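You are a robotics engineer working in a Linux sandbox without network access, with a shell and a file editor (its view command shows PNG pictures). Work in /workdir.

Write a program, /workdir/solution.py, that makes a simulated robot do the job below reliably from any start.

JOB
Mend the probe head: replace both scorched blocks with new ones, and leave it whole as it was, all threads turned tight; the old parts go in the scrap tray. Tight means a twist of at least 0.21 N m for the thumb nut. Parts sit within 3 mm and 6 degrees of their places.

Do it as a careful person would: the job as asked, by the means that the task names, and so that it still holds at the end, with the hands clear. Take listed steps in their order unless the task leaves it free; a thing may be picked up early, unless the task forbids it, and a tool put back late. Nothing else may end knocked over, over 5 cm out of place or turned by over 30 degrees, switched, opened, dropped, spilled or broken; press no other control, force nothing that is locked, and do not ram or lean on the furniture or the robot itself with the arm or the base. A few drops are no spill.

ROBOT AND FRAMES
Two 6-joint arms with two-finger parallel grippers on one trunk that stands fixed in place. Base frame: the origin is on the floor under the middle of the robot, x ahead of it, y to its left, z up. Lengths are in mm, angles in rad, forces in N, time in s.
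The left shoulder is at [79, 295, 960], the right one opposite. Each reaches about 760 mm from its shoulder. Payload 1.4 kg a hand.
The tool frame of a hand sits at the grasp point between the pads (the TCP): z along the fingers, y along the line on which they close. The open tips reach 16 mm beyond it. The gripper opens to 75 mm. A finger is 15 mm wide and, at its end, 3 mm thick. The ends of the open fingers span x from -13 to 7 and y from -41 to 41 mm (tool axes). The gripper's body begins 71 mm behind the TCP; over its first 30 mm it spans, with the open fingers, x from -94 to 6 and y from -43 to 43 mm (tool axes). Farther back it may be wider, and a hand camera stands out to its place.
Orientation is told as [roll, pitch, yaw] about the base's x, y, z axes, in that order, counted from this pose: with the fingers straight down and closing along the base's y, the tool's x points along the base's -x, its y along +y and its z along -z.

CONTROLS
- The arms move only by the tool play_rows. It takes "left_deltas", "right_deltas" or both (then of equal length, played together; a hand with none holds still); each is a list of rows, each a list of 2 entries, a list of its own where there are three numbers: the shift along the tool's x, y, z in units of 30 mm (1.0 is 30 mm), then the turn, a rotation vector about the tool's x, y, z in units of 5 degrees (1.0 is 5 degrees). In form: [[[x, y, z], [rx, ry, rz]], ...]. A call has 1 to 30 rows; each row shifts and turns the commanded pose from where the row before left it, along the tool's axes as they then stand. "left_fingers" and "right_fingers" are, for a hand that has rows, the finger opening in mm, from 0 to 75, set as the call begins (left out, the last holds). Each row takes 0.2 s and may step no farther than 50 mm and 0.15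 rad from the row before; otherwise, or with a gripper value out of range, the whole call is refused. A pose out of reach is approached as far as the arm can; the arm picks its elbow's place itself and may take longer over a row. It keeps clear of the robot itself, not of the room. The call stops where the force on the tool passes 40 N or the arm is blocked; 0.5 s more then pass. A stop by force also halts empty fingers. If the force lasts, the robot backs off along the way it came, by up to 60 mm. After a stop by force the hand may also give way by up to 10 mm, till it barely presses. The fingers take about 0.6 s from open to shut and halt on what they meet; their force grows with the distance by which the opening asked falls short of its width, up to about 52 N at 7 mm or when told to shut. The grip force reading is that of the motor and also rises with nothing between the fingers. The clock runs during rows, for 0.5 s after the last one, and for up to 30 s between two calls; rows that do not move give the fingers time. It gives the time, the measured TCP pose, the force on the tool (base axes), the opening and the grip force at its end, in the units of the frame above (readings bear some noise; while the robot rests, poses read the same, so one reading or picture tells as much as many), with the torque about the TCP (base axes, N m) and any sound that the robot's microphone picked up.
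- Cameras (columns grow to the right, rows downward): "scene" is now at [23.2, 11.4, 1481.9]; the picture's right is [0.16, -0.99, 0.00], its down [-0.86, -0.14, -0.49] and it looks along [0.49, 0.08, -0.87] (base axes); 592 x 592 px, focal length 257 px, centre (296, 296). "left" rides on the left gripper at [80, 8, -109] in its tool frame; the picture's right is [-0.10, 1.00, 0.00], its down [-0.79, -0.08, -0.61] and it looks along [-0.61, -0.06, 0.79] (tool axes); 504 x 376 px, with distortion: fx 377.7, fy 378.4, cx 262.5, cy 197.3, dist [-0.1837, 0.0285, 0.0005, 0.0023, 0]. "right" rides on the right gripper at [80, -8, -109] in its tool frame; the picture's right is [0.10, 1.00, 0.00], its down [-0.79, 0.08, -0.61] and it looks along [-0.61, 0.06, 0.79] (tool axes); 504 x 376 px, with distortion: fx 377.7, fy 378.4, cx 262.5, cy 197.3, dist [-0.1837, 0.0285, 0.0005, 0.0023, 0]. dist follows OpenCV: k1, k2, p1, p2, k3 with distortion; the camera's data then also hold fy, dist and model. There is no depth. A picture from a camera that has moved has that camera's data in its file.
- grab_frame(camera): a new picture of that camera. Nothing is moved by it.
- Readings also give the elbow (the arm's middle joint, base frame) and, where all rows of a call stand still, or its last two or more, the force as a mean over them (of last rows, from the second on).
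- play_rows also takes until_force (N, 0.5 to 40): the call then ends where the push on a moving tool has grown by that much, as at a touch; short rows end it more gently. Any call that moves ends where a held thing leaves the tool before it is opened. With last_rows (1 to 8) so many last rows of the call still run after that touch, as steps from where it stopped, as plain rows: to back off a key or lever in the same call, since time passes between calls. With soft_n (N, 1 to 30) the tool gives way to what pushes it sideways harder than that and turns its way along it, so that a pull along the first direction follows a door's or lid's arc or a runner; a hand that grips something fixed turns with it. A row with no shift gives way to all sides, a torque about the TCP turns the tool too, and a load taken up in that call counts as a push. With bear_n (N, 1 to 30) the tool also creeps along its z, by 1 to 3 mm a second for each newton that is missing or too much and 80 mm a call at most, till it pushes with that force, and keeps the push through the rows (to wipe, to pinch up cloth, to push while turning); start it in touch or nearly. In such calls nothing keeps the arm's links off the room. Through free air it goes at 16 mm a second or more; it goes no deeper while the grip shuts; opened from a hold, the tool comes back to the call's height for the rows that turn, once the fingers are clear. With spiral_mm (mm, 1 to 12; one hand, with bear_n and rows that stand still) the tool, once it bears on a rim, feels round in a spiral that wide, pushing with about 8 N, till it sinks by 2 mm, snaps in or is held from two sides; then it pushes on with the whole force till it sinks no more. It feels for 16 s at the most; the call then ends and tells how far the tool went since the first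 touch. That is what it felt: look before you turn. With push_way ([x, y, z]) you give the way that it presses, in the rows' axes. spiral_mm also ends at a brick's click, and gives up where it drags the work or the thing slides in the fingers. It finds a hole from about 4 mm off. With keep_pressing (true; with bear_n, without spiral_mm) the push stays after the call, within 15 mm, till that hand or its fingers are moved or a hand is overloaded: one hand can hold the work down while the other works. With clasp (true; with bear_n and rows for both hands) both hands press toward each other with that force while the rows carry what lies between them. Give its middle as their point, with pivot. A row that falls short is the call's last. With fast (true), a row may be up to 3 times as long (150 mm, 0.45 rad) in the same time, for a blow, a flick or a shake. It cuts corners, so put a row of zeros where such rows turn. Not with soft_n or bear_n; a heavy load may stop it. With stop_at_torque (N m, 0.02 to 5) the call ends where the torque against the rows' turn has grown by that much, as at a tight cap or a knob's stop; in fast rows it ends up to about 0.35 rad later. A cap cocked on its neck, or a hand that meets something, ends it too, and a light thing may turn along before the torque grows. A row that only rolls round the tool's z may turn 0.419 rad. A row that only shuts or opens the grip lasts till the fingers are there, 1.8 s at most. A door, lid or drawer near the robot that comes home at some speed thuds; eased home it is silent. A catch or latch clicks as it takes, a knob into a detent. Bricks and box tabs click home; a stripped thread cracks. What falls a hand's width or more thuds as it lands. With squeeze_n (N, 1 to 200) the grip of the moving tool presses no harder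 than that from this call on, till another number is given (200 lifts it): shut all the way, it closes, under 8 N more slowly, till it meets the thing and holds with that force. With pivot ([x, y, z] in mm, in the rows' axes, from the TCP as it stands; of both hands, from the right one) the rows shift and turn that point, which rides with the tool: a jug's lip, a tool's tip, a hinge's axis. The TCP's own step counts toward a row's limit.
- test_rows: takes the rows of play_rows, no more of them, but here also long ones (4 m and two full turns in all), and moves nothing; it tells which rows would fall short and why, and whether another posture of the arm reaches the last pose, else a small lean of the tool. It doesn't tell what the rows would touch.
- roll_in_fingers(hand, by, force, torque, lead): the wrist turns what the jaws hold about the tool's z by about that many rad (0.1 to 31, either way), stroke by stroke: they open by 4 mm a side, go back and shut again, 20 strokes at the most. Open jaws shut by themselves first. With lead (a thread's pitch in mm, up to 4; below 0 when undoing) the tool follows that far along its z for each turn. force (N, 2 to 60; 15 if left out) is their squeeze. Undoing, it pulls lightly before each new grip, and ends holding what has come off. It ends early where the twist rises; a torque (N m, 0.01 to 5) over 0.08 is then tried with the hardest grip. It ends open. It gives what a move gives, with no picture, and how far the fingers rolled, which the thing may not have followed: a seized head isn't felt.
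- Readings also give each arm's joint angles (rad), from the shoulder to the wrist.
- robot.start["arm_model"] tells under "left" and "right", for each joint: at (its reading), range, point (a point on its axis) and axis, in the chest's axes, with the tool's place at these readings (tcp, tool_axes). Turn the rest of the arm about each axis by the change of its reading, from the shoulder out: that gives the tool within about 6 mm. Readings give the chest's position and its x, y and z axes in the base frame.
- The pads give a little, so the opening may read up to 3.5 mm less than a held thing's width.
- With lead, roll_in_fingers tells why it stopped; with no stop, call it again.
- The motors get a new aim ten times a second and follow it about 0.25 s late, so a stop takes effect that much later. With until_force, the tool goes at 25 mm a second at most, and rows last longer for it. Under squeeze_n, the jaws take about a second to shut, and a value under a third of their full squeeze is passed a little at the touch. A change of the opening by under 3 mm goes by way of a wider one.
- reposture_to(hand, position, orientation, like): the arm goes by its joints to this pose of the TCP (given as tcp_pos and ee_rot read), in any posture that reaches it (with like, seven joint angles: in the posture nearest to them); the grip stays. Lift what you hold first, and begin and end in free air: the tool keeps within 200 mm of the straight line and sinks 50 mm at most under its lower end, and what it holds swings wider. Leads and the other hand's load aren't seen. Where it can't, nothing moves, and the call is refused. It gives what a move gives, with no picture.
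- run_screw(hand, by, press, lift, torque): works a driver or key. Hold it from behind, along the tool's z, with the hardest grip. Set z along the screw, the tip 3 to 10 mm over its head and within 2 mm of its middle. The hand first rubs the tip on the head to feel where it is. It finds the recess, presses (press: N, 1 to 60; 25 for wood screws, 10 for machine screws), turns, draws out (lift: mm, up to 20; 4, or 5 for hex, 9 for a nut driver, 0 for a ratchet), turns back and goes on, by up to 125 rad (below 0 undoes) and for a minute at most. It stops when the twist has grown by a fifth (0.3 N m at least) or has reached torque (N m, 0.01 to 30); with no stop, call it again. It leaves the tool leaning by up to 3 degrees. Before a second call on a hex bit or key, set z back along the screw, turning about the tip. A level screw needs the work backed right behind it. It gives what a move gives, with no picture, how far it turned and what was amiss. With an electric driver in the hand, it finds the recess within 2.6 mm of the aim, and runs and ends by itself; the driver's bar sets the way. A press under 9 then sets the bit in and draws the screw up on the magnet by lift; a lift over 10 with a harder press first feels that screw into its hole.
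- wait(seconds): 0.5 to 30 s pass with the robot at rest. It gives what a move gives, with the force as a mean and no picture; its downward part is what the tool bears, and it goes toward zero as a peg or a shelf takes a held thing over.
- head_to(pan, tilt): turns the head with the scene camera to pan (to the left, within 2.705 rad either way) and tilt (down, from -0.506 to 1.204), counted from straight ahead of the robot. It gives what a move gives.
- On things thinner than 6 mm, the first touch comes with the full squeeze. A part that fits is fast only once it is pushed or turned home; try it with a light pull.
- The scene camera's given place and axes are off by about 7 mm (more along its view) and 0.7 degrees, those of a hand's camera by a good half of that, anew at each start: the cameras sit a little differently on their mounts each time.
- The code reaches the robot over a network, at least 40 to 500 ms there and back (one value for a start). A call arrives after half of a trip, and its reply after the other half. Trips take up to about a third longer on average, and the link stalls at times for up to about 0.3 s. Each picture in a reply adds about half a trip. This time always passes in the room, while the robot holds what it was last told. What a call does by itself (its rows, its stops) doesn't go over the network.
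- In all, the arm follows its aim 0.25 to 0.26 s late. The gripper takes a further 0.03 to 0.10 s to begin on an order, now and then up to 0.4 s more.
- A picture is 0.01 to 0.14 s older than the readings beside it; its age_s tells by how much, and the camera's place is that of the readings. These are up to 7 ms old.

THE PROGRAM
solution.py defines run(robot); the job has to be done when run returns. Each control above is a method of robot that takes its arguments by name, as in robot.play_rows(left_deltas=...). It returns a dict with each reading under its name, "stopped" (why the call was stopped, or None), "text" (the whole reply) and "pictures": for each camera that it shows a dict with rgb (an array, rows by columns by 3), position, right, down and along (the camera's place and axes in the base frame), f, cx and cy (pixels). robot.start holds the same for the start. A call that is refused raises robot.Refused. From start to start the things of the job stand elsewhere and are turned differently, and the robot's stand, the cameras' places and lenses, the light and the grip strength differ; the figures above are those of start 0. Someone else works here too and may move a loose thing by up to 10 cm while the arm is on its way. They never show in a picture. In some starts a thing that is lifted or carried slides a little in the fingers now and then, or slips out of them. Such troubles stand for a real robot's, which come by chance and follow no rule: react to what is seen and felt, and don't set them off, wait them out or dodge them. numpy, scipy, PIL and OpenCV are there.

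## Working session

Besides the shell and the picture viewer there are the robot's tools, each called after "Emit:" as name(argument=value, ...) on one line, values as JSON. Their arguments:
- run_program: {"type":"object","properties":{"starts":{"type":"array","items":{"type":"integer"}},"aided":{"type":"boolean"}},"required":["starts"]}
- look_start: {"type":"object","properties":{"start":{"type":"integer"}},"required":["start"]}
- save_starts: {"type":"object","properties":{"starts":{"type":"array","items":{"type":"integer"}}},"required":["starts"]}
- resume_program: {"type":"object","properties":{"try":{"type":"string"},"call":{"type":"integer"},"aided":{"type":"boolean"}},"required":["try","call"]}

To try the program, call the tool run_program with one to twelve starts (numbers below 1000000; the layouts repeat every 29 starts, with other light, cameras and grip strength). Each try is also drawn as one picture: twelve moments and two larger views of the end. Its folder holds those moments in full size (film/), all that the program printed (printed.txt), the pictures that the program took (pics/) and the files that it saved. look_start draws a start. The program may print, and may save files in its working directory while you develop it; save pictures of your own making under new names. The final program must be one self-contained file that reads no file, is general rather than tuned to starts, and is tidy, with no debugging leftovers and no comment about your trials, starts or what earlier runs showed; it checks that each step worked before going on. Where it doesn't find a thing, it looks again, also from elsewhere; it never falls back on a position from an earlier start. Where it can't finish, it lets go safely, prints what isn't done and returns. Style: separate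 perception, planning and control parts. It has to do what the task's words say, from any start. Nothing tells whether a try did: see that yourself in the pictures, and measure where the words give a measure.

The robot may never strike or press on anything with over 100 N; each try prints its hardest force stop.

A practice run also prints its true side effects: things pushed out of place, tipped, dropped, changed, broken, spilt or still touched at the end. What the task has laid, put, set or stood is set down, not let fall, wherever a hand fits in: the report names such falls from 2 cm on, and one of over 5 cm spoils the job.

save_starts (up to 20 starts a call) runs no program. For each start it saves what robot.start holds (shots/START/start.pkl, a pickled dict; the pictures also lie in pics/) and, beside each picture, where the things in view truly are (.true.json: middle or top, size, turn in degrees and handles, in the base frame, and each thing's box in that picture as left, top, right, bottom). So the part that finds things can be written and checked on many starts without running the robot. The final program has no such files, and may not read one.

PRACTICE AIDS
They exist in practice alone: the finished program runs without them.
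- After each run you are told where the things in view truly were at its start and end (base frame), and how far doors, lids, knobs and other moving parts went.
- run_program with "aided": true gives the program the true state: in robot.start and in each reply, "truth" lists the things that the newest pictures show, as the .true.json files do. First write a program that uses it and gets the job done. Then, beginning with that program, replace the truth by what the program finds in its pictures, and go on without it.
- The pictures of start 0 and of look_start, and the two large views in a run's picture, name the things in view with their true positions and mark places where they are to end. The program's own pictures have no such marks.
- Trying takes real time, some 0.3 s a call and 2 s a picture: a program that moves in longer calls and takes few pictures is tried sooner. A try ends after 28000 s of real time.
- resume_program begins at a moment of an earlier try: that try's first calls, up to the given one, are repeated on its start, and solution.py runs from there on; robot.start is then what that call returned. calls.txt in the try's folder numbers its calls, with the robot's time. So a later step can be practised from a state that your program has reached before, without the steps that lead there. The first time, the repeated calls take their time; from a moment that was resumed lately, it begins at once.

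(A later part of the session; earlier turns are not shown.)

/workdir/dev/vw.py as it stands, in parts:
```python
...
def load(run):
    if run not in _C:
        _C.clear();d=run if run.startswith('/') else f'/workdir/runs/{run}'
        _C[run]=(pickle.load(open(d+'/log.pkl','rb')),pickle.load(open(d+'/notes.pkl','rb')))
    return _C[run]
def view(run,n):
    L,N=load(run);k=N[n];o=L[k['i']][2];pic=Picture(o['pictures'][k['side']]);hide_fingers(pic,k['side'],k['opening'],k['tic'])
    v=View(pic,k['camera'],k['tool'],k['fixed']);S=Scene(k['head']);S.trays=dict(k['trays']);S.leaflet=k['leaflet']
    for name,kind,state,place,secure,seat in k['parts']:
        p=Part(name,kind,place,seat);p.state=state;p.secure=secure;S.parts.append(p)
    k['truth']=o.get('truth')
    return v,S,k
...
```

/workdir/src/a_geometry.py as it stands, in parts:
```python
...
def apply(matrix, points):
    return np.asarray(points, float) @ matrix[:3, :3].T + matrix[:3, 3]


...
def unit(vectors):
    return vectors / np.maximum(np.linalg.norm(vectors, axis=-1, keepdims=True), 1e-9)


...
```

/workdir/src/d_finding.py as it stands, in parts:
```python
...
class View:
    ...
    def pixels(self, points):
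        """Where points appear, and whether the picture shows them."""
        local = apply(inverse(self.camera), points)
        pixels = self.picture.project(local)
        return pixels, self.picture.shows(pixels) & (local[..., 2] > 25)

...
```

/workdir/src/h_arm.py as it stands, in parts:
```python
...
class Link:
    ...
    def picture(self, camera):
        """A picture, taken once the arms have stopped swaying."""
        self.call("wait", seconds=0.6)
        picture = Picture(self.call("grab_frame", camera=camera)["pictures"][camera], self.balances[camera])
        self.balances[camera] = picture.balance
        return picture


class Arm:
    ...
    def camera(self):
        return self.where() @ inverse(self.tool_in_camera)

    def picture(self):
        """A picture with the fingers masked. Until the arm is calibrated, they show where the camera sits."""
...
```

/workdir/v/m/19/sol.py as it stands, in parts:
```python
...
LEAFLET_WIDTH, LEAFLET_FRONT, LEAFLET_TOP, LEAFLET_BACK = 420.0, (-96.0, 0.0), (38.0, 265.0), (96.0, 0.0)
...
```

Emit:
run_program(starts=[206,207,208,209,210,211,212,213,214,215,216,217])

```text
start 206: the program ran to its end; ended at 1006 s after 468 calls; force stops 0; side effects: none; picture: runs/031_start206/film.png
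truly, at the start (base frame, mm): guard plate middle [424.0, 0.0, 757.0], turned -45.0 degrees; probe block middle [539.0, -222.0, 743.0], turned 45.0 degrees; probe block middle [411.0, 13.0, 747.0], turned -45.0 degrees; probe block middle [588.0, -162.0, 743.0], turned 86.0 degrees; probe block middle [465.0, -40.0, 747.0], turned -45.0 degrees; thumb nut middle [358.0, 66.0, 769.0], turned -45.0 degrees; thumb nut middle [491.0, -66.0, 769.0], turned -45.0 degrees; scorched block middle [384.0, 40.0, 747.0], turned -45.0 degrees; scorched block middle [438.0, -13.0, 747.0], turned -45.0 degrees; scrap tray top [218.0, 151.0, 724.0], turned -70.0 degrees; scrap tray middle [218.0, 151.0, 735.0], turned -70.0 degrees; leaflet middle [615.0, 162.0, 853.0], turned -65.0 degrees
truly, at the end (base frame, mm): guard plate middle [424.0, 0.0, 757.0], turned -45.0 degrees; probe block middle [384.0, 40.0, 747.0], turned 135.0 degrees; probe block middle [411.0, 13.0, 747.0], turned -45.0 degrees; probe block middle [438.0, -13.0, 747.0], turned -45.0 degrees; probe block middle [465.0, -40.0, 747.0], turned -45.0 degrees; thumb nut middle [358.0, 66.0, 769.0], turned 47.0 degrees; thumb nut middle [491.0, -66.0, 769.0], turned -112.0 degrees; scorched block middle [270.0, 148.0, 743.0], turned -52.0 degrees; scorched block middle [231.0, 170.0, 743.0], turned 65.0 degrees; scrap tray top [218.0, 151.0, 724.0], turned -70.0 degrees; scrap tray middle [218.0, 151.0, 735.0], turned -70.0 degrees; mailer right back ear middle [6.0, 533.0, 721.0], turned to 0.0 degrees (shut 90.0, open 0.0); mailer right outer wall middle [-53.0, 463.0, 721.0], turned to 0.0 degrees (shut 90.0, open 0.0); mailer right lid wing middle [64.0, 608.0, 721.0], turned to 0.0 degrees (shut 90.0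, open 0.0); mailer right front ear middle [-123.0, 404.0, 721.0], turned to -0.0 degrees (shut 90.0, open 0.0)
truly, parts that move: mailer right back ear turns from 90 (shut) to 0 (open) degrees: 0 at the start, 0 to 0 on the way, 0 at the end; mailer right outer wall turns from 90 (shut) to 0 (open) degrees: 0 at the start, 0 to 0 on the way, 0 at the end; mailer right lid wing turns from 90 (shut) to 0 (open) degrees: 0 at the start, 0 to 0 on the way, 0 at the end; mailer right front ear turns from 90 (shut) to 0 (open) degrees: -0 at the start, -0 to -0 on the way, -0 at the end; mailer right inner wall turns from 90 (shut) to 0 (open) degrees: 0 at the start, 0 to 0 on the way, 0 at the end
The probe head is mended.

start 207: the program ran to its end; ended at 1012 s after 537 calls; force stops 0; side effects: none; picture: runs/031_start207/film.png
truly, at the start (base frame, mm): guard plate middle [460.0, -35.0, 757.0], turned -45.0 degrees; probe block middle [593.0, -157.0, 743.0], turned -77.0 degrees; probe block middle [446.0, -22.0, 747.0], turned -45.0 degrees; probe block middle [631.0, -182.0, 743.0], turned 146.0 degrees; probe block middle [500.0, -76.0, 747.0], turned -45.0 degrees; thumb nut middle [393.0, 31.0, 769.0], turned -45.0 degrees; thumb nut middle [526.0, -102.0, 769.0], turned -45.0 degrees; scorched block middle [419.0, 5.0, 747.0], turned -45.0 degrees; scorched block middle [473.0, -49.0, 747.0], turned -45.0 degrees; scrap tray top [271.0, 136.0, 724.0], turned -54.0 degrees; scrap tray middle [271.0, 136.0, 735.0], turned -54.0 degrees; leaflet middle [612.0, 178.0, 853.0], turned -24.0 degrees; green spares tray middle [583.0, -208.0, 728.0], turned -32.0 degrees
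truly, at the end (base frame, mm): guard plate middle [460.0, -36.0, 757.0], turned -45.0 degrees; probe block middle [419.0, 5.0, 747.0], turned -45.0 degrees; probe block middle [446.0, -22.0, 747.0], turned -45.0 degrees; probe block middle [473.0, -49.0, 747.0], turned 135.0 degrees; probe block middle [500.0, -76.0, 748.0], turned -45.0 degrees; thumb nut middle [393.0, 31.0, 769.0], turned 74.0 degrees; thumb nut middle [526.0, -102.0, 769.0], turned 69.0 degrees; scorched block middle [261.0, 113.0, 743.0], turned 141.0 degrees; scorched block middle [296.0, 153.0, 743.0], turned -39.0 degrees; scrap tray top [271.0, 136.0, 724.0], turned -54.0 degrees; scrap tray middle [271.0, 136.0, 735.0], turned -54.0 degrees; mailer right lid wing middle [100.0, 573.0, 721.0], turned to 0.0 degrees (shut 90.0, open 0.0); mailer right front ear middle [-88.0, 368.0, 721.0], turned to -0.0 degrees (shut 90.0, open 0.0)
truly, parts that move: mailer right lid wing turns from 90 (shut) to 0 (open) degrees: 0 at the start, 0 to 0 on the way, 0 at the end; mailer right front ear turns from 90 (shut) to 0 (open) degrees: -0 at the start, -0 to -0 on the way, -0 at the end; mailer back wall turns from 90 (shut) to 0 (open) degrees: -0 at the start, -0 to -0 on the way, -0 at the end; mailer right inner wall turns from 90 (shut) to 0 (open) degrees: 0 at the start, 0 to 0 on the way, 0 at the end; mailer right wall top turns from 90 (shut) to 0 (open) degrees: 0 at the start, 0 to 0 on the way, 0 at the end; mailer right back ear turns from 90 (shut) to 0 (open) degrees: 0 at the start, 0 to 0 on the way, 0 at the end; mailer right outer wall turns from 90 (shut) to 0 (open) degrees: 0 at the start, 0 to 0 on the way, 0 at the end
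Could not put the guard plate back: the guard plate slipped out of the fingers.
The probe head is mended.

start 208: the program ran to its end; ended at 902 s after 516 calls; force stops 0; side effects: none; picture: runs/031_start208/film.png
truly, at the start (base frame, mm): guard plate middle [424.0, 0.0, 757.0], turned -45.0 degrees; probe block middle [628.0, -179.0, 743.0], turned 32.0 degrees; probe block middle [411.0, 13.0, 747.0], turned -45.0 degrees; probe block middle [682.0, -145.0, 743.0], turned 38.0 degrees; probe block middle [465.0, -40.0, 747.0], turned -45.0 degrees; thumb nut middle [358.0, 66.0, 769.0], turned -45.0 degrees; thumb nut middle [491.0, -67.0, 769.0], turned -45.0 degrees; scorched block middle [384.0, 40.0, 747.0], turned -45.0 degrees; scorched block middle [438.0, -14.0, 747.0], turned -45.0 degrees; scrap tray top [198.0, 121.0, 724.0], turned -44.0 degrees; scrap tray middle [198.0, 121.0, 735.0], turned -44.0 degrees; leaflet middle [663.0, 160.0, 853.0], turned -35.0 degrees; green spares tray middle [655.0, -162.0, 728.0], turned -58.0 degrees
truly, at the end (base frame, mm): guard plate middle [424.0, -1.0, 757.0], turned -45.0 degrees; probe block middle [384.0, 40.0, 747.0], turned 136.0 degrees; probe block middle [411.0, 13.0, 747.0], turned -45.0 degrees; probe block middle [438.0, -14.0, 747.0], turned -45.0 degrees; probe block middle [465.0, -40.0, 747.0], turned -45.0 degrees; thumb nut middle [358.0, 66.0, 769.0], turned -1.0 degrees; thumb nut middle [491.0, -67.0, 769.0], turned 140.0 degrees; scorched block middle [212.0, 164.0, 743.0], turned -59.0 degrees; scorched block middle [237.0, 131.0, 743.0], turned 59.0 degrees; scrap tray top [198.0, 121.0, 724.0], turned -44.0 degrees; scrap tray middle [198.0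, 121.0, 735.0], turned -44.0 degrees; mailer right back ear middle [7.0, 533.0, 721.0], turned to 0.0 degrees (shut 90.0, open 0.0); mailer right outer wall middle [-53.0, 463.0, 721.0], turned to 0.0 degrees (shut 90.0, open 0.0); mailer right lid wing middle [64.0, 608.0, 721.0], turned to 0.0 degrees (shut 90.0, open 0.0); mailer right front ear middle [-123.0, 404.0, 721.0], turned to -0.0 degrees (shut 90.0, open 0.0)
truly, parts that move: mailer right back ear turns from 90 (shut) to 0 (open) degrees: 0 at the start, 0 to 0 on the way, 0 at the end; mailer right outer wall turns from 90 (shut) to 0 (open) degrees: 0 at the start, 0 to 0 on the way, 0 at the end; mailer right lid wing turns from 90 (shut) to 0 (open) degrees: 0 at the start, 0 to 0 on the way, 0 at the end; mailer right front ear turns from 90 (shut) to 0 (open) degrees: -0 at the start, -0 to -0 on the way, -0 at the end; mailer right inner wall turns from 90 (shut) to 0 (open) degrees: 0 at the start, 0 to 0 on the way, 0 at the end; mailer right wall top turns from 90 (shut) to 0 (open) degrees: 0 at the start, 0 to 0 on the way, 0 at the end
The probe head is mended.

start 209: the program ran to its end; ended at 1035 s after 543 calls; force stops 0; side effects: none; picture: runs/031_start209/film.png
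truly, at the start (base frame, mm): guard plate middle [460.0, 35.0, 757.0], turned -45.0 degrees; probe block middle [614.0, -185.0, 743.0], turned -136.0 degrees; probe block middle [446.0, 49.0, 747.0], turned -45.0 degrees; probe block middle [637.0, -85.0, 743.0], turned 132.0 degrees; probe block middle [500.0, -5.0, 747.0], turned -45.0 degrees; thumb nut middle [393.0, 102.0, 769.0], turned -45.0 degrees; thumb nut middle [526.0, -31.0, 769.0], turned -45.0 degrees; scorched block middle [419.0, 76.0, 747.0], turned -45.0 degrees; scorched block middle [473.0, 22.0, 747.0], turned -45.0 degrees; scrap tray top [297.0, 151.0, 724.0], turned 138.0 degrees; scrap tray middle [297.0, 151.0, 735.0], turned 138.0 degrees; leaflet middle [562.0, 241.0, 853.0], turned -37.0 degrees; green spares tray middle [618.0, -132.0, 728.0], turned -36.0 degrees
truly, at the end (base frame, mm): guard plate middle [460.0, 35.0, 757.0], turned -45.0 degrees; probe block middle [473.0, 22.0, 747.0], turned 135.0 degrees; probe block middle [446.0, 49.0, 747.0], turned -45.0 degrees; probe block middle [419.0, 76.0, 747.0], turned 135.0 degrees; probe block middle [500.0, -5.0, 747.0], turned -45.0 degrees; thumb nut middle [393.0, 102.0, 769.0], turned 45.0 degrees; thumb nut middle [526.0, -31.0, 769.0], turned -106.0 degrees; scorched block middle [306.0, 184.0, 743.0], turned -118.0 degrees; scorched block middle [301.0, 132.0, 743.0], turned -28.0 degrees; scrap tray top [297.0, 151.0, 724.0], turned 138.0 degrees; scrap tray middle [297.0, 151.0, 735.0], turned 138.0 degrees; mailer right outer wall middle [-18.0, 499.0, 721.0], turned to 0.0 degrees (shut 90.0, open 0.0); mailer right front ear middle [-88.0, 439.0, 721.0], turned to -0.0 degrees (shut 90.0, open 0.0); leaflet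 middle [562.0, 241.0, 853.0], turned -37.0 degrees; mailer right lid wing middle [100.0, 643.0, 721.0], turned to 0.0 degrees (shut 90.0, open 0.0)
truly, parts that move: mailer right outer wall turns from 90 (shut) to 0 (open) degrees: 0 at the start, 0 to 0 on the way, 0 at the end; mailer right back ear turns from 90 (shut) to 0 (open) degrees: 0 at the start, 0 to 0 on the way, 0 at the end; mailer right front ear turns from 90 (shut) to 0 (open) degrees: -0 at the start, -0 to -0 on the way, -0 at the end; mailer right lid wing turns from 90 (shut) to 0 (open) degrees: 0 at the start, 0 to 0 on the way, 0 at the end; mailer right inner wall turns from 90 (shut) to 0 (open) degrees: 0 at the start, 0 to 0 on the way, 0 at the end; mailer right wall top turns from 90 (shut) to 0 (open) degrees: 0 at the start, 0 to 0 on the way, 0 at the end
The probe head is mended.

start 210: the program ran to its end; ended at 908 s after 535 calls; force stops 0; side effects: none; picture: runs/031_start210/film.png
truly, at the start (base frame, mm): guard plate middle [460.0, -35.0, 757.0], turned -45.0 degrees; probe block middle [569.0, -208.0, 743.0], turned 18.0 degrees; probe block middle [446.0, -22.0, 747.0], turned -45.0 degrees; probe block middle [629.0, -189.0, 743.0], turned 24.0 degrees; probe block middle [500.0, -76.0, 747.0], turned -45.0 degrees; thumb nut middle [393.0, 31.0, 769.0], turned -45.0 degrees; thumb nut middle [526.0, -102.0, 769.0], turned -45.0 degrees; scorched block middle [419.0, 5.0, 747.0], turned -45.0 degrees; scorched block middle [473.0, -49.0, 747.0], turned -45.0 degrees; scrap tray top [326.0, 175.0, 724.0], turned -28.0 degrees; scrap tray middle [326.0, 175.0, 735.0], turned -28.0 degrees
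truly, at the end (base frame, mm): guard plate middle [459.0, -35.0, 757.0], turned -45.0 degrees; probe block middle [419.0, 5.0, 747.0], turned -45.0 degrees; probe block middle [446.0, -22.0, 747.0], turned -45.0 degrees; probe block middle [473.0, -49.0, 747.0], turned -46.0 degrees; probe block middle [500.0, -76.0, 747.0], turned -45.0 degrees; thumb nut middle [393.0, 31.0, 769.0], turned -48.0 degrees; thumb nut middle [526.0, -102.0, 769.0], turned 97.0 degrees; scorched block middle [314.0, 148.0, 743.0], turned 168.0 degrees; scorched block middle [316.0, 193.0, 743.0], turned -102.0 degrees; scrap tray top [327.0, 175.0, 724.0], turned -28.0 degrees; scrap tray middle [327.0, 175.0, 735.0], turned -28.0 degrees; mailer right lid wing middle [100.0, 573.0, 721.0], turned to 0.0 degrees (shut 90.0, open 0.0); mailer right front ear middle [-88.0, 368.0, 721.0], turned to -0.0 degrees (shut 90.0, open 0.0); mailer back wall middle [-47.0, 589.0, 721.0], turned to -0.0 degrees (shut 90.0, open 0.0); mailer middle [-113.0, 523.0, 721.0], turned -45.0 degrees
truly, parts that move: mailer right back ear turns from 90 (shut) to 0 (open) degrees: 0 at the start, 0 to 0 on the way, 0 at the end; mailer right lid wing turns from 90 (shut) to 0 (open) degrees: 0 at the start, 0 to 0 on the way, 0 at the end; mailer right front ear turns from 90 (shut) to 0 (open) degrees: -0 at the start, -0 to -0 on the way, -0 at the end; mailer back wall turns from 90 (shut) to 0 (open) degrees: -0 at the start, -0 to -0 on the way, -0 at the end; mailer right inner wall turns from 90 (shut) to 0 (open) degrees: 0 at the start, 0 to 0 on the way, 0 at the end; mailer right wall top turns from 90 (shut) to 0 (open) degrees: 0 at the start, 0 to 0 on the way, 0 at the end; mailer right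 outer wall turns from 90 (shut) to 0 (open) degrees: 0 at the start, 0 to 0 on the way, 0 at the end
Could not fit the spare block 1: the spare block 1 is no longer where it was.
The probe head is mended.

start 211: the program ran to its end; ended at 1064 s after 604 calls; force stops 0; side effects: none; picture: runs/031_start211/film.png
truly, at the start (base frame, mm): guard plate middle [495.0, 71.0, 757.0], turned -45.0 degrees; probe block middle [642.0, -172.0, 743.0], turned 66.0 degrees; probe block middle [482.0, 84.0, 747.0], turned -45.0 degrees; probe block middle [645.0, -116.0, 743.0], turned 136.0 degrees; thumb nut middle [429.0, 137.0, 769.0], turned -45.0 degrees; thumb nut middle [561.0, 4.0, 769.0], turned -45.0 degrees; scorched block middle [455.0, 111.0, 747.0], turned -45.0 degrees; scrap tray top [290.0, 207.0, 724.0], turned -33.0 degrees; scrap tray middle [290.0, 207.0, 735.0], turned -33.0 degrees; leaflet middle [602.0, 233.0, 853.0], turned -47.0 degrees
truly, at the end (base frame, mm): guard plate middle [496.0, 70.0, 757.0], turned -45.0 degrees; probe block middle [508.0, 57.0, 747.0], turned 134.0 degrees; probe block middle [535.0, 30.0, 747.0], turned -45.0 degrees; thumb nut middle [429.0, 137.0, 769.0], turned 126.0 degrees; thumb nut middle [561.0, 4.0, 769.0], turned 7.0 degrees; scorched block middle [322.0, 227.0, 743.0], turned -77.0 degrees; scorched block middle [282.0, 166.0, 743.0], turned -47.0 degrees; scrap tray top [290.0, 207.0, 724.0], turned -33.0 degrees; scrap tray middle [290.0, 207.0, 735.0], turned -33.0 degrees; mailer right outer wall middle [18.0, 534.0, 721.0], turned to 0.0 degrees (shut 90.0, open 0.0); mailer right back ear middle [77.0, 604.0, 721.0], turned to 0.0 degrees (shut 90.0, open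 0.0); mailer right lid wing middle [135.0, 679.0, 721.0], turned to 0.0 degrees (shut 90.0, open 0.0); leaflet middle [602.0, 233.0, 853.0], turned -47.0 degrees
truly, parts that move: mailer right inner wall turns from 90 (shut) to 0 (open) degrees: 0 at the start, 0 to 0 on the way, 0 at the end; mailer right wall top turns from 90 (shut) to 0 (open) degrees: 0 at the start, 0 to 0 on the way, 0 at the end; mailer right outer wall turns from 90 (shut) to 0 (open) degrees: 0 at the start, 0 to 0 on the way, 0 at the end; mailer right back ear turns from 90 (shut) to 0 (open) degrees: 0 at the start, 0 to 0 on the way, 0 at the end; mailer right lid wing turns from 90 (shut) to 0 (open) degrees: 0 at the start, 0 to 0 on the way, 0 at the end
The probe head is mended.

start 212: the program ran to its end; ended at 945 s after 526 calls; force stops 0; side effects: none; picture: runs/031_start212/film.png
truly, at the start (base frame, mm): guard plate middle [460.0, 35.0, 757.0], turned -45.0 degrees; probe block middle [597.0, -119.0, 743.0], turned 26.0 degrees; probe block middle [446.0, 49.0, 747.0], turned -45.0 degrees; probe block middle [654.0, -90.0, 743.0], turned 32.0 degrees; probe block middle [500.0, -5.0, 747.0], turned -45.0 degrees; thumb nut middle [393.0, 102.0, 769.0], turned -45.0 degrees; thumb nut middle [526.0, -31.0, 769.0], turned -45.0 degrees; scorched block middle [419.0, 76.0, 747.0], turned -45.0 degrees; scorched block middle [473.0, 22.0, 747.0], turned -45.0 degrees; scrap tray top [271.0, 218.0, 724.0], turned -57.0 degrees; scrap tray middle [271.0, 218.0, 735.0], turned -57.0 degrees; leaflet middle [640.0, 218.0, 853.0], turned -38.0 degrees
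truly, at the end (base frame, mm): guard plate middle [460.0, 35.0, 757.0], turned -45.0 degrees; probe block middle [473.0, 22.0, 747.0], turned -45.0 degrees; probe block middle [446.0, 49.0, 747.0], turned -45.0 degrees; probe block middle [419.0, 76.0, 747.0], turned 135.0 degrees; probe block middle [500.0, -5.0, 747.0], turned -45.0 degrees; thumb nut middle [393.0, 102.0, 769.0], turned 97.0 degrees; thumb nut middle [526.0, -31.0, 769.0], turned 103.0 degrees; scorched block middle [299.0, 225.0, 743.0], turned -12.0 degrees; scorched block middle [261.0, 231.0, 743.0], turned 78.0 degrees; scrap tray top [271.0, 218.0, 724.0], turned -57.0 degrees; scrap tray middle [271.0, 218.0, 735.0], turned -57.0 degrees; mailer right outer wall middle [-18.0, 499.0, 721.0], turned to 0.0 degrees (shut 90.0, open 0.0); mailer right front ear middle [-88.0, 439.0, 721.0], turned to -0.0 degrees (shut 90.0, open 0.0); mailer right lid wing middle [100.0, 643.0, 721.0], turned to 0.0 degrees (shut 90.0, open 0.0)
truly, parts that move: mailer right outer wall turns from 90 (shut) to 0 (open) degrees: 0 at the start, 0 to 0 on the way, 0 at the end; mailer right back ear turns from 90 (shut) to 0 (open) degrees: 0 at the start, 0 to 0 on the way, 0 at the end; mailer right front ear turns from 90 (shut) to 0 (open) degrees: -0 at the start, -0 to -0 on the way, -0 at the end; mailer right lid wing turns from 90 (shut) to 0 (open) degrees: 0 at the start, 0 to 0 on the way, 0 at the end; mailer right inner wall turns from 90 (shut) to 0 (open) degrees: 0 at the start, 0 to 0 on the way, 0 at the end; mailer right wall top turns from 90 (shut) to 0 (open) degrees: 0 at the start, 0 to 0 on the way, 0 at the end
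The probe head is mended.

start 213: the program ran to its end; ended at 916 s after 550 calls; force stops 0; side effects: none; picture: runs/031_start213/film.png
truly, at the start (base frame, mm): guard plate middle [495.0, -71.0, 757.0], turned -45.0 degrees; probe block middle [658.0, -233.0, 743.0], turned -111.0 degrees; probe block middle [482.0, -57.0, 747.0], turned -45.0 degrees; probe block middle [695.0, -255.0, 743.0], turned 44.0 degrees; probe block middle [535.0, -111.0, 747.0], turned -45.0 degrees; thumb nut middle [429.0, -4.0, 769.0], turned -45.0 degrees; thumb nut middle [561.0, -137.0, 769.0], turned -45.0 degrees; scorched block middle [455.0, -31.0, 747.0], turned -45.0 degrees; scorched block middle [508.0, -84.0, 747.0], turned -45.0 degrees; scrap tray top [394.0, 187.0, 724.0], turned -37.0 degrees; scrap tray middle [394.0, 187.0, 735.0], turned -37.0 degrees; leaflet middle [694.0, 47.0, 853.0], turned -38.0 degrees; green spares tray middle [669.0, -279.0, 728.0], turned -29.0 degrees
truly, at the end (base frame, mm): guard plate middle [494.0, -71.0, 757.0], turned -45.0 degrees; probe block middle [455.0, -31.0, 747.0], turned 135.0 degrees; probe block middle [482.0, -57.0, 747.0], turned -45.0 degrees; probe block middle [508.0, -84.0, 747.0], turned -45.0 degrees; probe block middle [535.0, -111.0, 747.0], turned -45.0 degrees; thumb nut middle [429.0, -4.0, 769.0], turned -18.0 degrees; thumb nut middle [561.0, -137.0, 769.0], turned 80.0 degrees; scorched block middle [418.0, 205.0, 743.0], turned 68.0 degrees; scorched block middle [371.0, 167.0, 743.0], turned -82.0 degrees; scrap tray top [394.0, 187.0, 724.0], turned -37.0 degrees; scrap tray middle [394.0, 187.0, 735.0], turned -37.0 degrees; mailer right lid wing middle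 [135.0, 537.0, 721.0], turned to 0.0 degrees (shut 90.0, open 0.0); mailer back wall middle [-12.0, 554.0, 721.0], turned to -0.0 degrees (shut 90.0, open 0.0); mailer lid middle [53.0, 618.0, 721.0], turned to -0.0 degrees (shut 90.0, open 0.0); mailer middle [-78.0, 488.0, 721.0], turned -45.0 degrees
truly, parts that move: mailer right lid wing turns from 90 (shut) to 0 (open) degrees: 0 at the start, 0 to 0 on the way, 0 at the end; mailer back wall turns from 90 (shut) to 0 (open) degrees: -0 at the start, -0 to -0 on the way, -0 at the end; mailer lid turns from 90 (shut) to 0 (open) degrees: -0 at the start, -0 to -0 on the way, -0 at the end; mailer tuck flap turns from 90 (shut) to 0 (open) degrees: -0 at the start, -0 to -0 on the way, -0 at the end; mailer right inner wall turns from 90 (shut) to 0 (open) degrees: 0 at the start, 0 to 0 on the way, 0 at the end; mailer right outer wall turns from 90 (shut) to 0 (open) degrees: 0 at the start, 0 to 0 on the way, 0 at the end; mailer right back ear turns from 90 (shut) to 0 (open) degrees: 0 at the start, 0 to 0 on the way, 0 at the end
Could not unscrew the right thumb nut: the right thumb nut slipped out of the fingers.
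The probe head is mended.

start 214: the program ran to its end; ended at 926 s after 484 calls; force stops 0; side effects: none; picture: runs/031_start214/film.png
truly, at the start (base frame, mm): guard plate middle [460.0, -35.0, 757.0], turned -45.0 degrees; probe block middle [561.0, -248.0, 743.0], turned 18.0 degrees; probe block middle [446.0, -22.0, 747.0], turned -45.0 degrees; probe block middle [633.0, -198.0, 743.0], turned 155.0 degrees; probe block middle [500.0, -76.0, 747.0], turned -45.0 degrees; thumb nut middle [393.0, 31.0, 769.0], turned -45.0 degrees; thumb nut middle [526.0, -102.0, 769.0], turned -45.0 degrees; scorched block middle [419.0, 5.0, 747.0], turned -45.0 degrees; scorched block middle [473.0, -49.0, 747.0], turned -45.0 degrees; scrap tray top [234.0, 130.0, 724.0], turned -43.0 degrees; scrap tray middle [234.0, 130.0, 735.0], turned -43.0 degrees; leaflet middle [616.0, 82.0, 853.0], turned -39.0 degrees; green spares tray middle [592.0, -238.0, 728.0], turned -72.0 degrees
truly, at the end (base frame, mm): guard plate middle [459.0, -36.0, 757.0], turned -45.0 degrees; probe block middle [419.0, 5.0, 747.0], turned 135.0 degrees; probe block middle [446.0, -22.0, 747.0], turned -45.0 degrees; probe block middle [473.0, -49.0, 747.0], turned 135.0 degrees; probe block middle [500.0, -76.0, 747.0], turned -45.0 degrees; thumb nut middle [393.0, 31.0, 769.0], turned -93.0 degrees; thumb nut middle [526.0, -102.0, 769.0], turned -23.0 degrees; scorched block middle [252.0, 153.0, 743.0], turned 63.0 degrees; scorched block middle [233.0, 105.0, 743.0], turned 62.0 degrees; scrap tray top [234.0, 130.0, 724.0], turned -43.0 degrees; scrap tray middle [234.0, 130.0, 735.0], turned -43.0 degrees; mailer right lid wing middle [100.0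, 573.0, 721.0], turned to 0.0 degrees (shut 90.0, open 0.0); mailer right front ear middle [-88.0, 368.0, 721.0], turned to -0.0 degrees (shut 90.0, open 0.0); mailer back wall middle [-47.0, 589.0, 721.0], turned to -0.0 degrees (shut 90.0, open 0.0); mailer middle [-113.0, 523.0, 721.0], turned -45.0 degrees; mailer lid middle [17.0, 654.0, 721.0], turned to -0.0 degrees (shut 90.0, open 0.0)
truly, parts that move: mailer right lid wing turns from 90 (shut) to 0 (open) degrees: 0 at the start, 0 to 0 on the way, 0 at the end; mailer right front ear turns from 90 (shut) to 0 (open) degrees: -0 at the start, -0 to -0 on the way, -0 at the end; mailer back wall turns from 90 (shut) to 0 (open) degrees: -0 at the start, -0 to -0 on the way, -0 at the end; mailer lid turns from 90 (shut) to 0 (open) degrees: -0 at the start, -0 to -0 on the way, -0 at the end; mailer right inner wall turns from 90 (shut) to 0 (open) degrees: 0 at the start, 0 to 0 on the way, 0 at the end; mailer right wall top turns from 90 (shut) to 0 (open) degrees: 0 at the start, 0 to 0 on the way, 0 at the end; mailer right back ear turns from 90 (shut) to 0 (open) degrees: 0 at the start, 0 to 0 on the way, 0 at the end; mailer right outer wall turns from 90 (shut) to 0 (open) degrees: 0 at the start, 0 to 0 on the way, 0 at the end
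Could not put the guard plate back: the guard plate slipped out of the fingers.
Could not screw the right thumb nut on tight: the fingers met something on their way down to the right thumb nut.
The probe head is mended.

start 215: the program ran to its end; ended at 930 s after 551 calls; force stops 0; side effects: none; picture: runs/031_start215/film.png
truly, at the start (base frame, mm): guard plate middle [500.0, -50.0, 757.0], turned -90.0 degrees; probe block middle [478.0, -307.0, 743.0], turned -8.0 degrees; probe block middle [500.0, -31.0, 747.0], turned -90.0 degrees; probe block middle [541.0, -316.0, 743.0], turned -2.0 degrees; probe block middle [500.0, -107.0, 747.0], turned -90.0 degrees; thumb nut middle [500.0, 44.0, 769.0], turned -90.0 degrees; thumb nut middle [500.0, -144.0, 769.0], turned -90.0 degrees; scorched block middle [500.0, 7.0, 747.0], turned -90.0 degrees; scorched block middle [500.0, -69.0, 747.0], turned -90.0 degrees; scrap tray top [581.0, 190.0, 724.0], turned -100.0 degrees; green spares tray middle [510.0, -311.0, 728.0], turned -98.0 degrees; scrap tray middle [581.0, 190.0, 735.0], turned -100.0 degrees; fuse carton middle [430.0, 435.0, 728.0], turned -95.0 degrees; leaflet middle [776.0, -156.0, 853.0], turned -104.0 degrees; screw carton middle [530.0, 438.0, 728.0], turned -87.0 degrees
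truly, at the end (base frame, mm): guard plate middle [501.0, -49.0, 757.0], turned -90.0 degrees; probe block middle [500.0, -69.0, 747.0], turned 90.0 degrees; probe block middle [500.0, -31.0, 747.0], turned -90.0 degrees; probe block middle [500.0, 7.0, 747.0], turned 90.0 degrees; probe block middle [500.0, -107.0, 747.0], turned -90.0 degrees; thumb nut middle [500.0, 44.0, 769.0], turned 107.0 degrees; thumb nut middle [500.0, -144.0, 769.0], turned -24.0 degrees; scorched block middle [597.0, 185.0, 743.0], turned -40.0 degrees; scorched block middle [559.0, 214.0, 743.0], turned 49.0 degrees; scrap tray top [581.0, 190.0, 724.0], turned -100.0 degrees; fuse carton middle [430.0, 435.0, 728.0], turned -95.0 degrees; green spares tray middle [510.0, -311.0, 728.0], turned -98.0 degrees; screw carton middle [530.0, 438.0, 728.0], turned -87.0 degrees
truly, parts that move: mailer right front ear turns from 90 (shut) to 0 (open) degrees: -0 at the start, -0 to -0 on the way, -0 at the end; mailer right inner wall turns from 90 (shut) to 0 (open) degrees: 0 at the start, 0 to 0 on the way, 0 at the end; mailer right wall top turns from 90 (shut) to 0 (open) degrees: 0 at the start, 0 to 0 on the way, 0 at the end; mailer right outer wall turns from 90 (shut) to 0 (open) degrees: 0 at the start, 0 to 0 on the way, 0 at the end
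Could not screw the right thumb nut on tight: the right thumb nut is no longer where it was.
The probe head is mended.

start 216: the program ran to its end; ended at 1087 s after 598 calls; force stops 0; side effects: none; picture: runs/031_start216/film.png
truly, at the start (base frame, mm): guard plate middle [424.0, 0.0, 757.0], turned -45.0 degrees; probe block middle [620.0, -255.0, 743.0], turned -116.0 degrees; probe block middle [411.0, 13.0, 747.0], turned -45.0 degrees; probe block middle [587.0, -142.0, 743.0], turned 103.0 degrees; probe block middle [465.0, -40.0, 747.0], turned -45.0 degrees; thumb nut middle [358.0, 66.0, 769.0], turned -45.0 degrees; thumb nut middle [491.0, -67.0, 769.0], turned -45.0 degrees; scorched block middle [384.0, 40.0, 747.0], turned -45.0 degrees; scorched block middle [438.0, -14.0, 747.0], turned -45.0 degrees; scrap tray top [259.0, 216.0, 724.0], turned -58.0 degrees; scrap tray middle [259.0, 216.0, 735.0], turned -58.0 degrees; leaflet middle [618.0, 126.0, 853.0], turned -56.0 degrees
truly, at the end (base frame, mm): guard plate middle [425.0, 0.0, 757.0], turned -45.0 degrees; probe block middle [438.0, -14.0, 747.0], turned 135.0 degrees; probe block middle [411.0, 13.0, 747.0], turned -45.0 degrees; probe block middle [384.0, 40.0, 747.0], turned -45.0 degrees; probe block middle [465.0, -40.0, 747.0], turned -45.0 degrees; thumb nut middle [358.0, 66.0, 769.0], turned 91.0 degrees; thumb nut middle [491.0, -67.0, 769.0], turned 89.0 degrees; scorched block middle [247.0, 195.0, 743.0], turned 137.0 degrees; scorched block middle [266.0, 240.0, 743.0], turned 77.0 degrees; scrap tray top [259.0, 216.0, 724.0], turned -58.0 degrees; scrap tray middle [259.0, 216.0, 735.0], turned -58.0 degrees; mailer right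 back ear middle [7.0, 533.0, 721.0], turned to 0.0 degrees (shut 90.0, open 0.0); mailer right outer wall middle [-53.0, 463.0, 721.0], turned to 0.0 degrees (shut 90.0, open 0.0); mailer right lid wing middle [64.0, 608.0, 721.0], turned to 0.0 degrees (shut 90.0, open 0.0); mailer right front ear middle [-123.0, 404.0, 721.0], turned to -0.0 degrees (shut 90.0, open 0.0)
truly, parts that move: mailer right back ear turns from 90 (shut) to 0 (open) degrees: 0 at the start, 0 to 0 on the way, 0 at the end; mailer right outer wall turns from 90 (shut) to 0 (open) degrees: 0 at the start, 0 to 0 on the way, 0 at the end; mailer right lid wing turns from 90 (shut) to 0 (open) degrees: 0 at the start, 0 to 0 on the way, 0 at the end; mailer right front ear turns from 90 (shut) to 0 (open) degrees: -0 at the start, -0 to -0 on the way, -0 at the end; mailer right inner wall turns from 90 (shut) to 0 (open) degrees: 0 at the start, 0 to 0 on the way, 0 at the end; mailer right wall top turns from 90 (shut) to 0 (open) degrees: 0 at the start, 0 to 0 on the way, 0 at the end
Could not fit the spare block 2: the spare block 2 is not in its seat.
The probe head is mended.

start 217: the program ran to its end; ended at 786 s after 468 calls; force stops 0; side effects: none; picture: runs/031_start217/film.png
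truly, at the start (base frame, mm): guard plate middle [389.0, 35.0, 757.0], turned -45.0 degrees; probe block middle [521.0, -176.0, 743.0], turned -31.0 degrees; probe block middle [375.0, 49.0, 747.0], turned -45.0 degrees; probe block middle [581.0, -170.0, 743.0], turned 40.0 degrees; probe block middle [429.0, -5.0, 747.0], turned -45.0 degrees; thumb nut middle [322.0, 102.0, 769.0], turned -45.0 degrees; thumb nut middle [455.0, -31.0, 769.0], turned -45.0 degrees; scorched block middle [349.0, 76.0, 747.0], turned -45.0 degrees; scorched block middle [402.0, 22.0, 747.0], turned -45.0 degrees; scrap tray top [246.0, 232.0, 724.0], turned -29.0 degrees; scrap tray middle [246.0, 232.0, 735.0], turned -29.0 degrees; leaflet middle [550.0, 282.0, 853.0], turned -48.0 degrees
truly, at the end (base frame, mm): guard plate middle [389.0, 36.0, 757.0], turned -45.0 degrees; probe block middle [349.0, 76.0, 747.0], turned 136.0 degrees; probe block middle [375.0, 49.0, 747.0], turned -45.0 degrees; probe block middle [402.0, 22.0, 747.0], turned -45.0 degrees; probe block middle [429.0, -5.0, 747.0], turned -45.0 degrees; thumb nut middle [322.0, 102.0, 769.0], turned -165.0 degrees; thumb nut middle [455.0, -31.0, 769.0], turned 133.0 degrees; scorched block middle [251.0, 207.0, 743.0], turned 76.0 degrees; scorched block middle [260.0, 260.0, 743.0], turned -104.0 degrees; scrap tray top [246.0, 232.0, 724.0], turned -29.0 degrees; scrap tray middle [246.0, 232.0, 735.0], turned -29.0 degrees; leaflet middle [550.0, 282.0, 853.0], turned -48.0 degrees; mailer right back ear middle [-29.0, 569.0, 721.0], turned to 0.0 degrees (shut 90.0, open 0.0); mailer right outer wall middle [-88.0, 499.0, 721.0], turned to 0.0 degrees (shut 90.0, open 0.0)
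truly, parts that move: mailer right back ear turns from 90 (shut) to 0 (open) degrees: 0 at the start, 0 to 0 on the way, 0 at the end; mailer right outer wall turns from 90 (shut) to 0 (open) degrees: 0 at the start, 0 to 0 on the way, 0 at the end; mailer right lid wing turns from 90 (shut) to 0 (open) degrees: 0 at the start, 0 to 0 on the way, 0 at the end; mailer right inner wall turns from 90 (shut) to 0 (open) degrees: 0 at the start, 0 to 0 on the way, 0 at the end
The probe head is mended.
```

View /workdir/runs/031_start211/film.png

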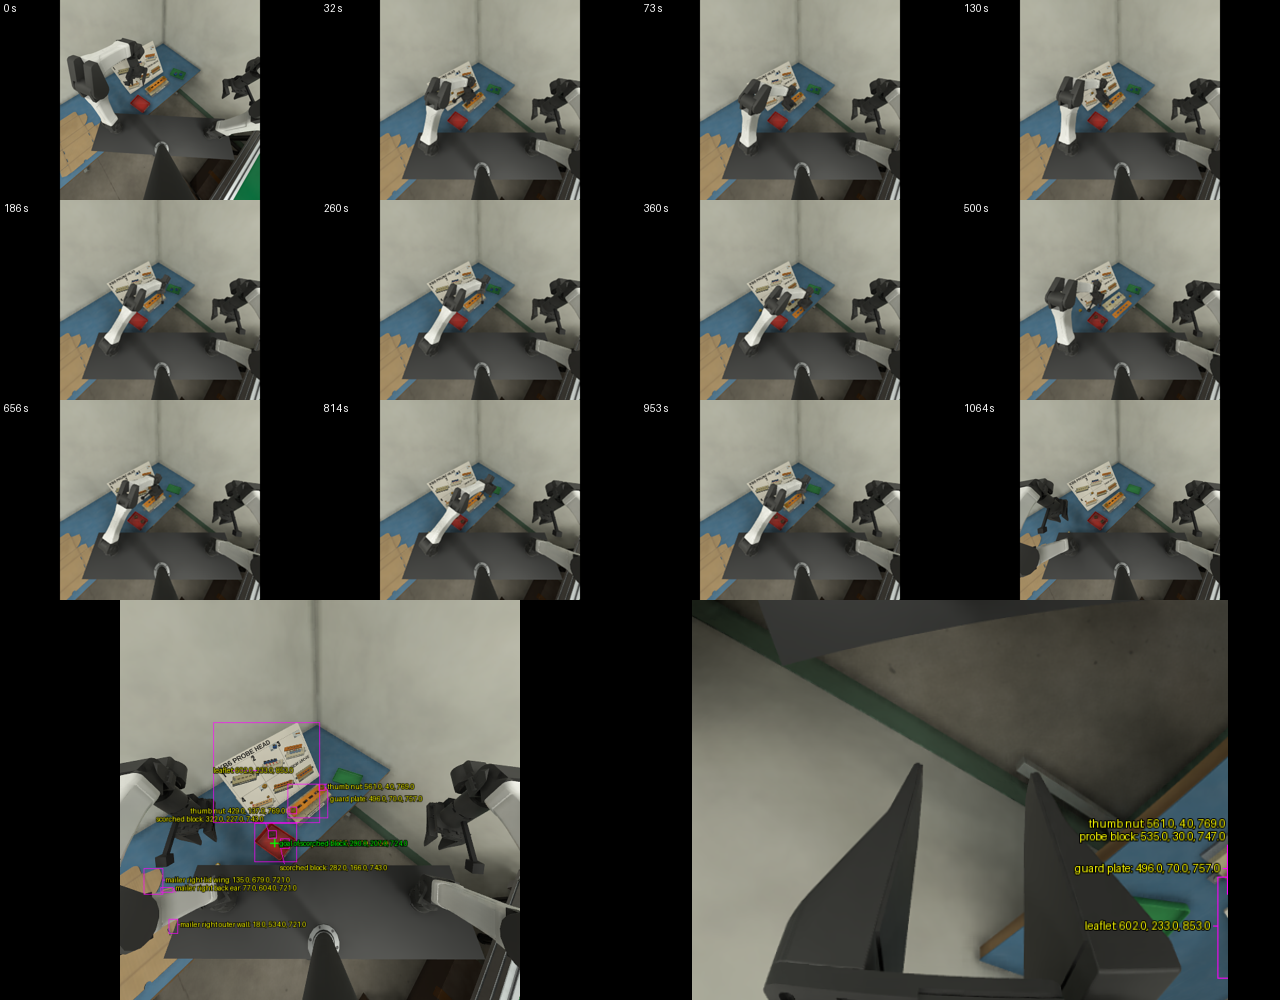

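```bash
cd /workdir; ls runs/031_start211 runs/031_start211/film; ls runs/031_start211/pics | tail -4
```

```text
runs/031_start211:
calls.txt
film
film.png
pics
printed.txt
solution.py

runs/031_start211/film:
00_0s.png
01_32s.png
02_73s.png
03_130s.png
04_186s.png
05_260s.png
06_360s.png
07_500s.png
08_656s.png
09_814s.png
10_953s.png
11_1064s.png
646_left.json
646_left.png
660_left.json
660_left.png
```

```bash
cd /workdir && python - <<'E'
import glob,cv2,numpy as np
fs=sorted(glob.glob('runs/031_start211/pics/*.png'))
ims=[cv2.imread(f) for f in (fs[-1],fs[-7],fs[-8],fs[-14])];print(len(fs),fs[-1],fs[-7],fs[-8],fs[-14])
ims=[(255*(i/255)**.75).astype(np.uint8) for i in ims]
cv2.imwrite('v/a.png',np.vstack([np.hstack(ims[:2]),np.hstack(ims[2:])]))
E
ls -t v/*leaf* pics/*leaf* 2>/dev/null | head
```

```text
71 runs/031_start211/pics/660_left.png runs/031_start211/pics/596_left.png runs/031_start211/pics/585_left.png runs/031_start211/pics/506_left.png
```

View /workdir/v/a.png

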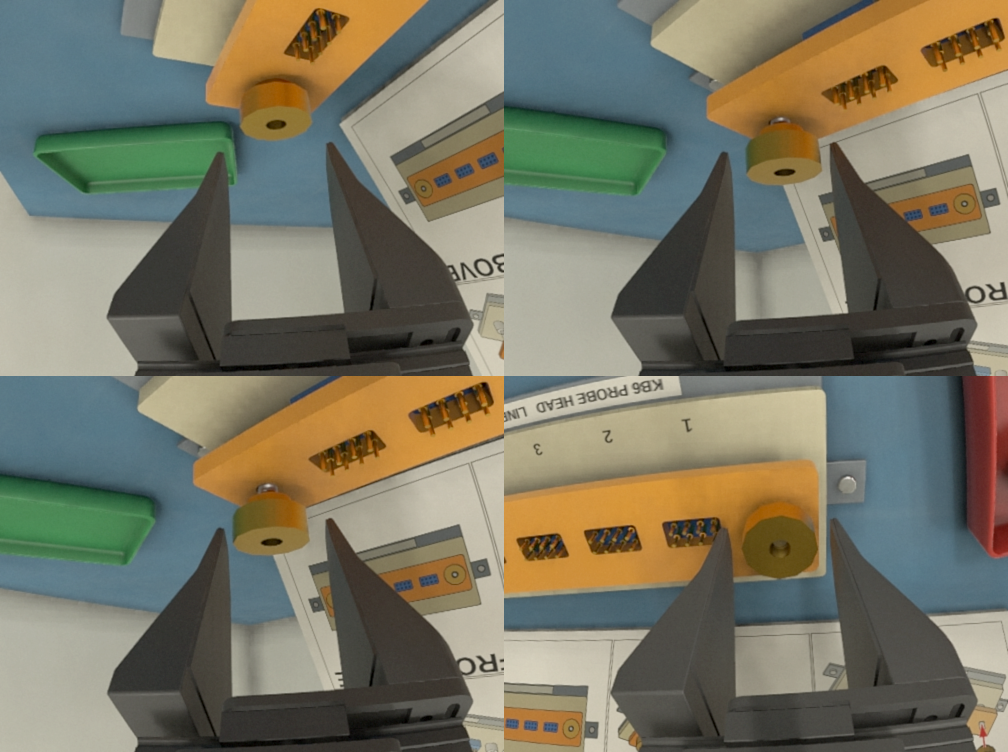

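```bash
cd /workdir/dev && cat > a_tmp.py <<'E'
from vw import *
run='030_start155';L,N=load(run)
low,high=np.r_[0,LEAFLET_FRONT],np.r_[0,LEAFLET_TOP];H=np.linalg.norm(high-low);k=2.6
xs=np.linspace(-210,210,int(420*k));ts=np.linspace(1,0,int(H*k))
P=low+ts[:,None,None]*(high-low)+xs[None,:,None]*np.array([1,0,0]);best=np.zeros(P.shape[:2]);out=np.zeros(P.shape,np.float32)
for n in sorted(N):
    v,S,kk=view(run,n)
    if kk['load']: continue
    W=apply(S.leaflet,P.reshape(-1,3));px,sh=v.pixels(W);px=px.reshape(*P.shape[:2],2).astype(np.float32);sh=sh.reshape(P.shape[:2])
    if sh.mean()<.15: continue
    d=W-v.camera[:3,3];nrm=S.leaflet[:3,:3]@np.cross([1,0,0],unit(high-low));q=(np.abs(d@nrm)/np.linalg.norm(d,axis=1)**2).reshape(sh.shape)*sh*(1+sh.mean()*3)
    im=cv2.remap(v.picture.rgb,px[...,0],px[...,1],cv2.INTER_CUBIC);m=q>best*1.15;out[m]=im[m];best[m]=q[m]
cv2.imwrite('/workdir/v/a.png',(255*(np.clip(out[...,::-1],0,255)/255)**.8).astype(np.uint8))
E
timeout 400 python a_tmp.py
```

```text
(no output)
```

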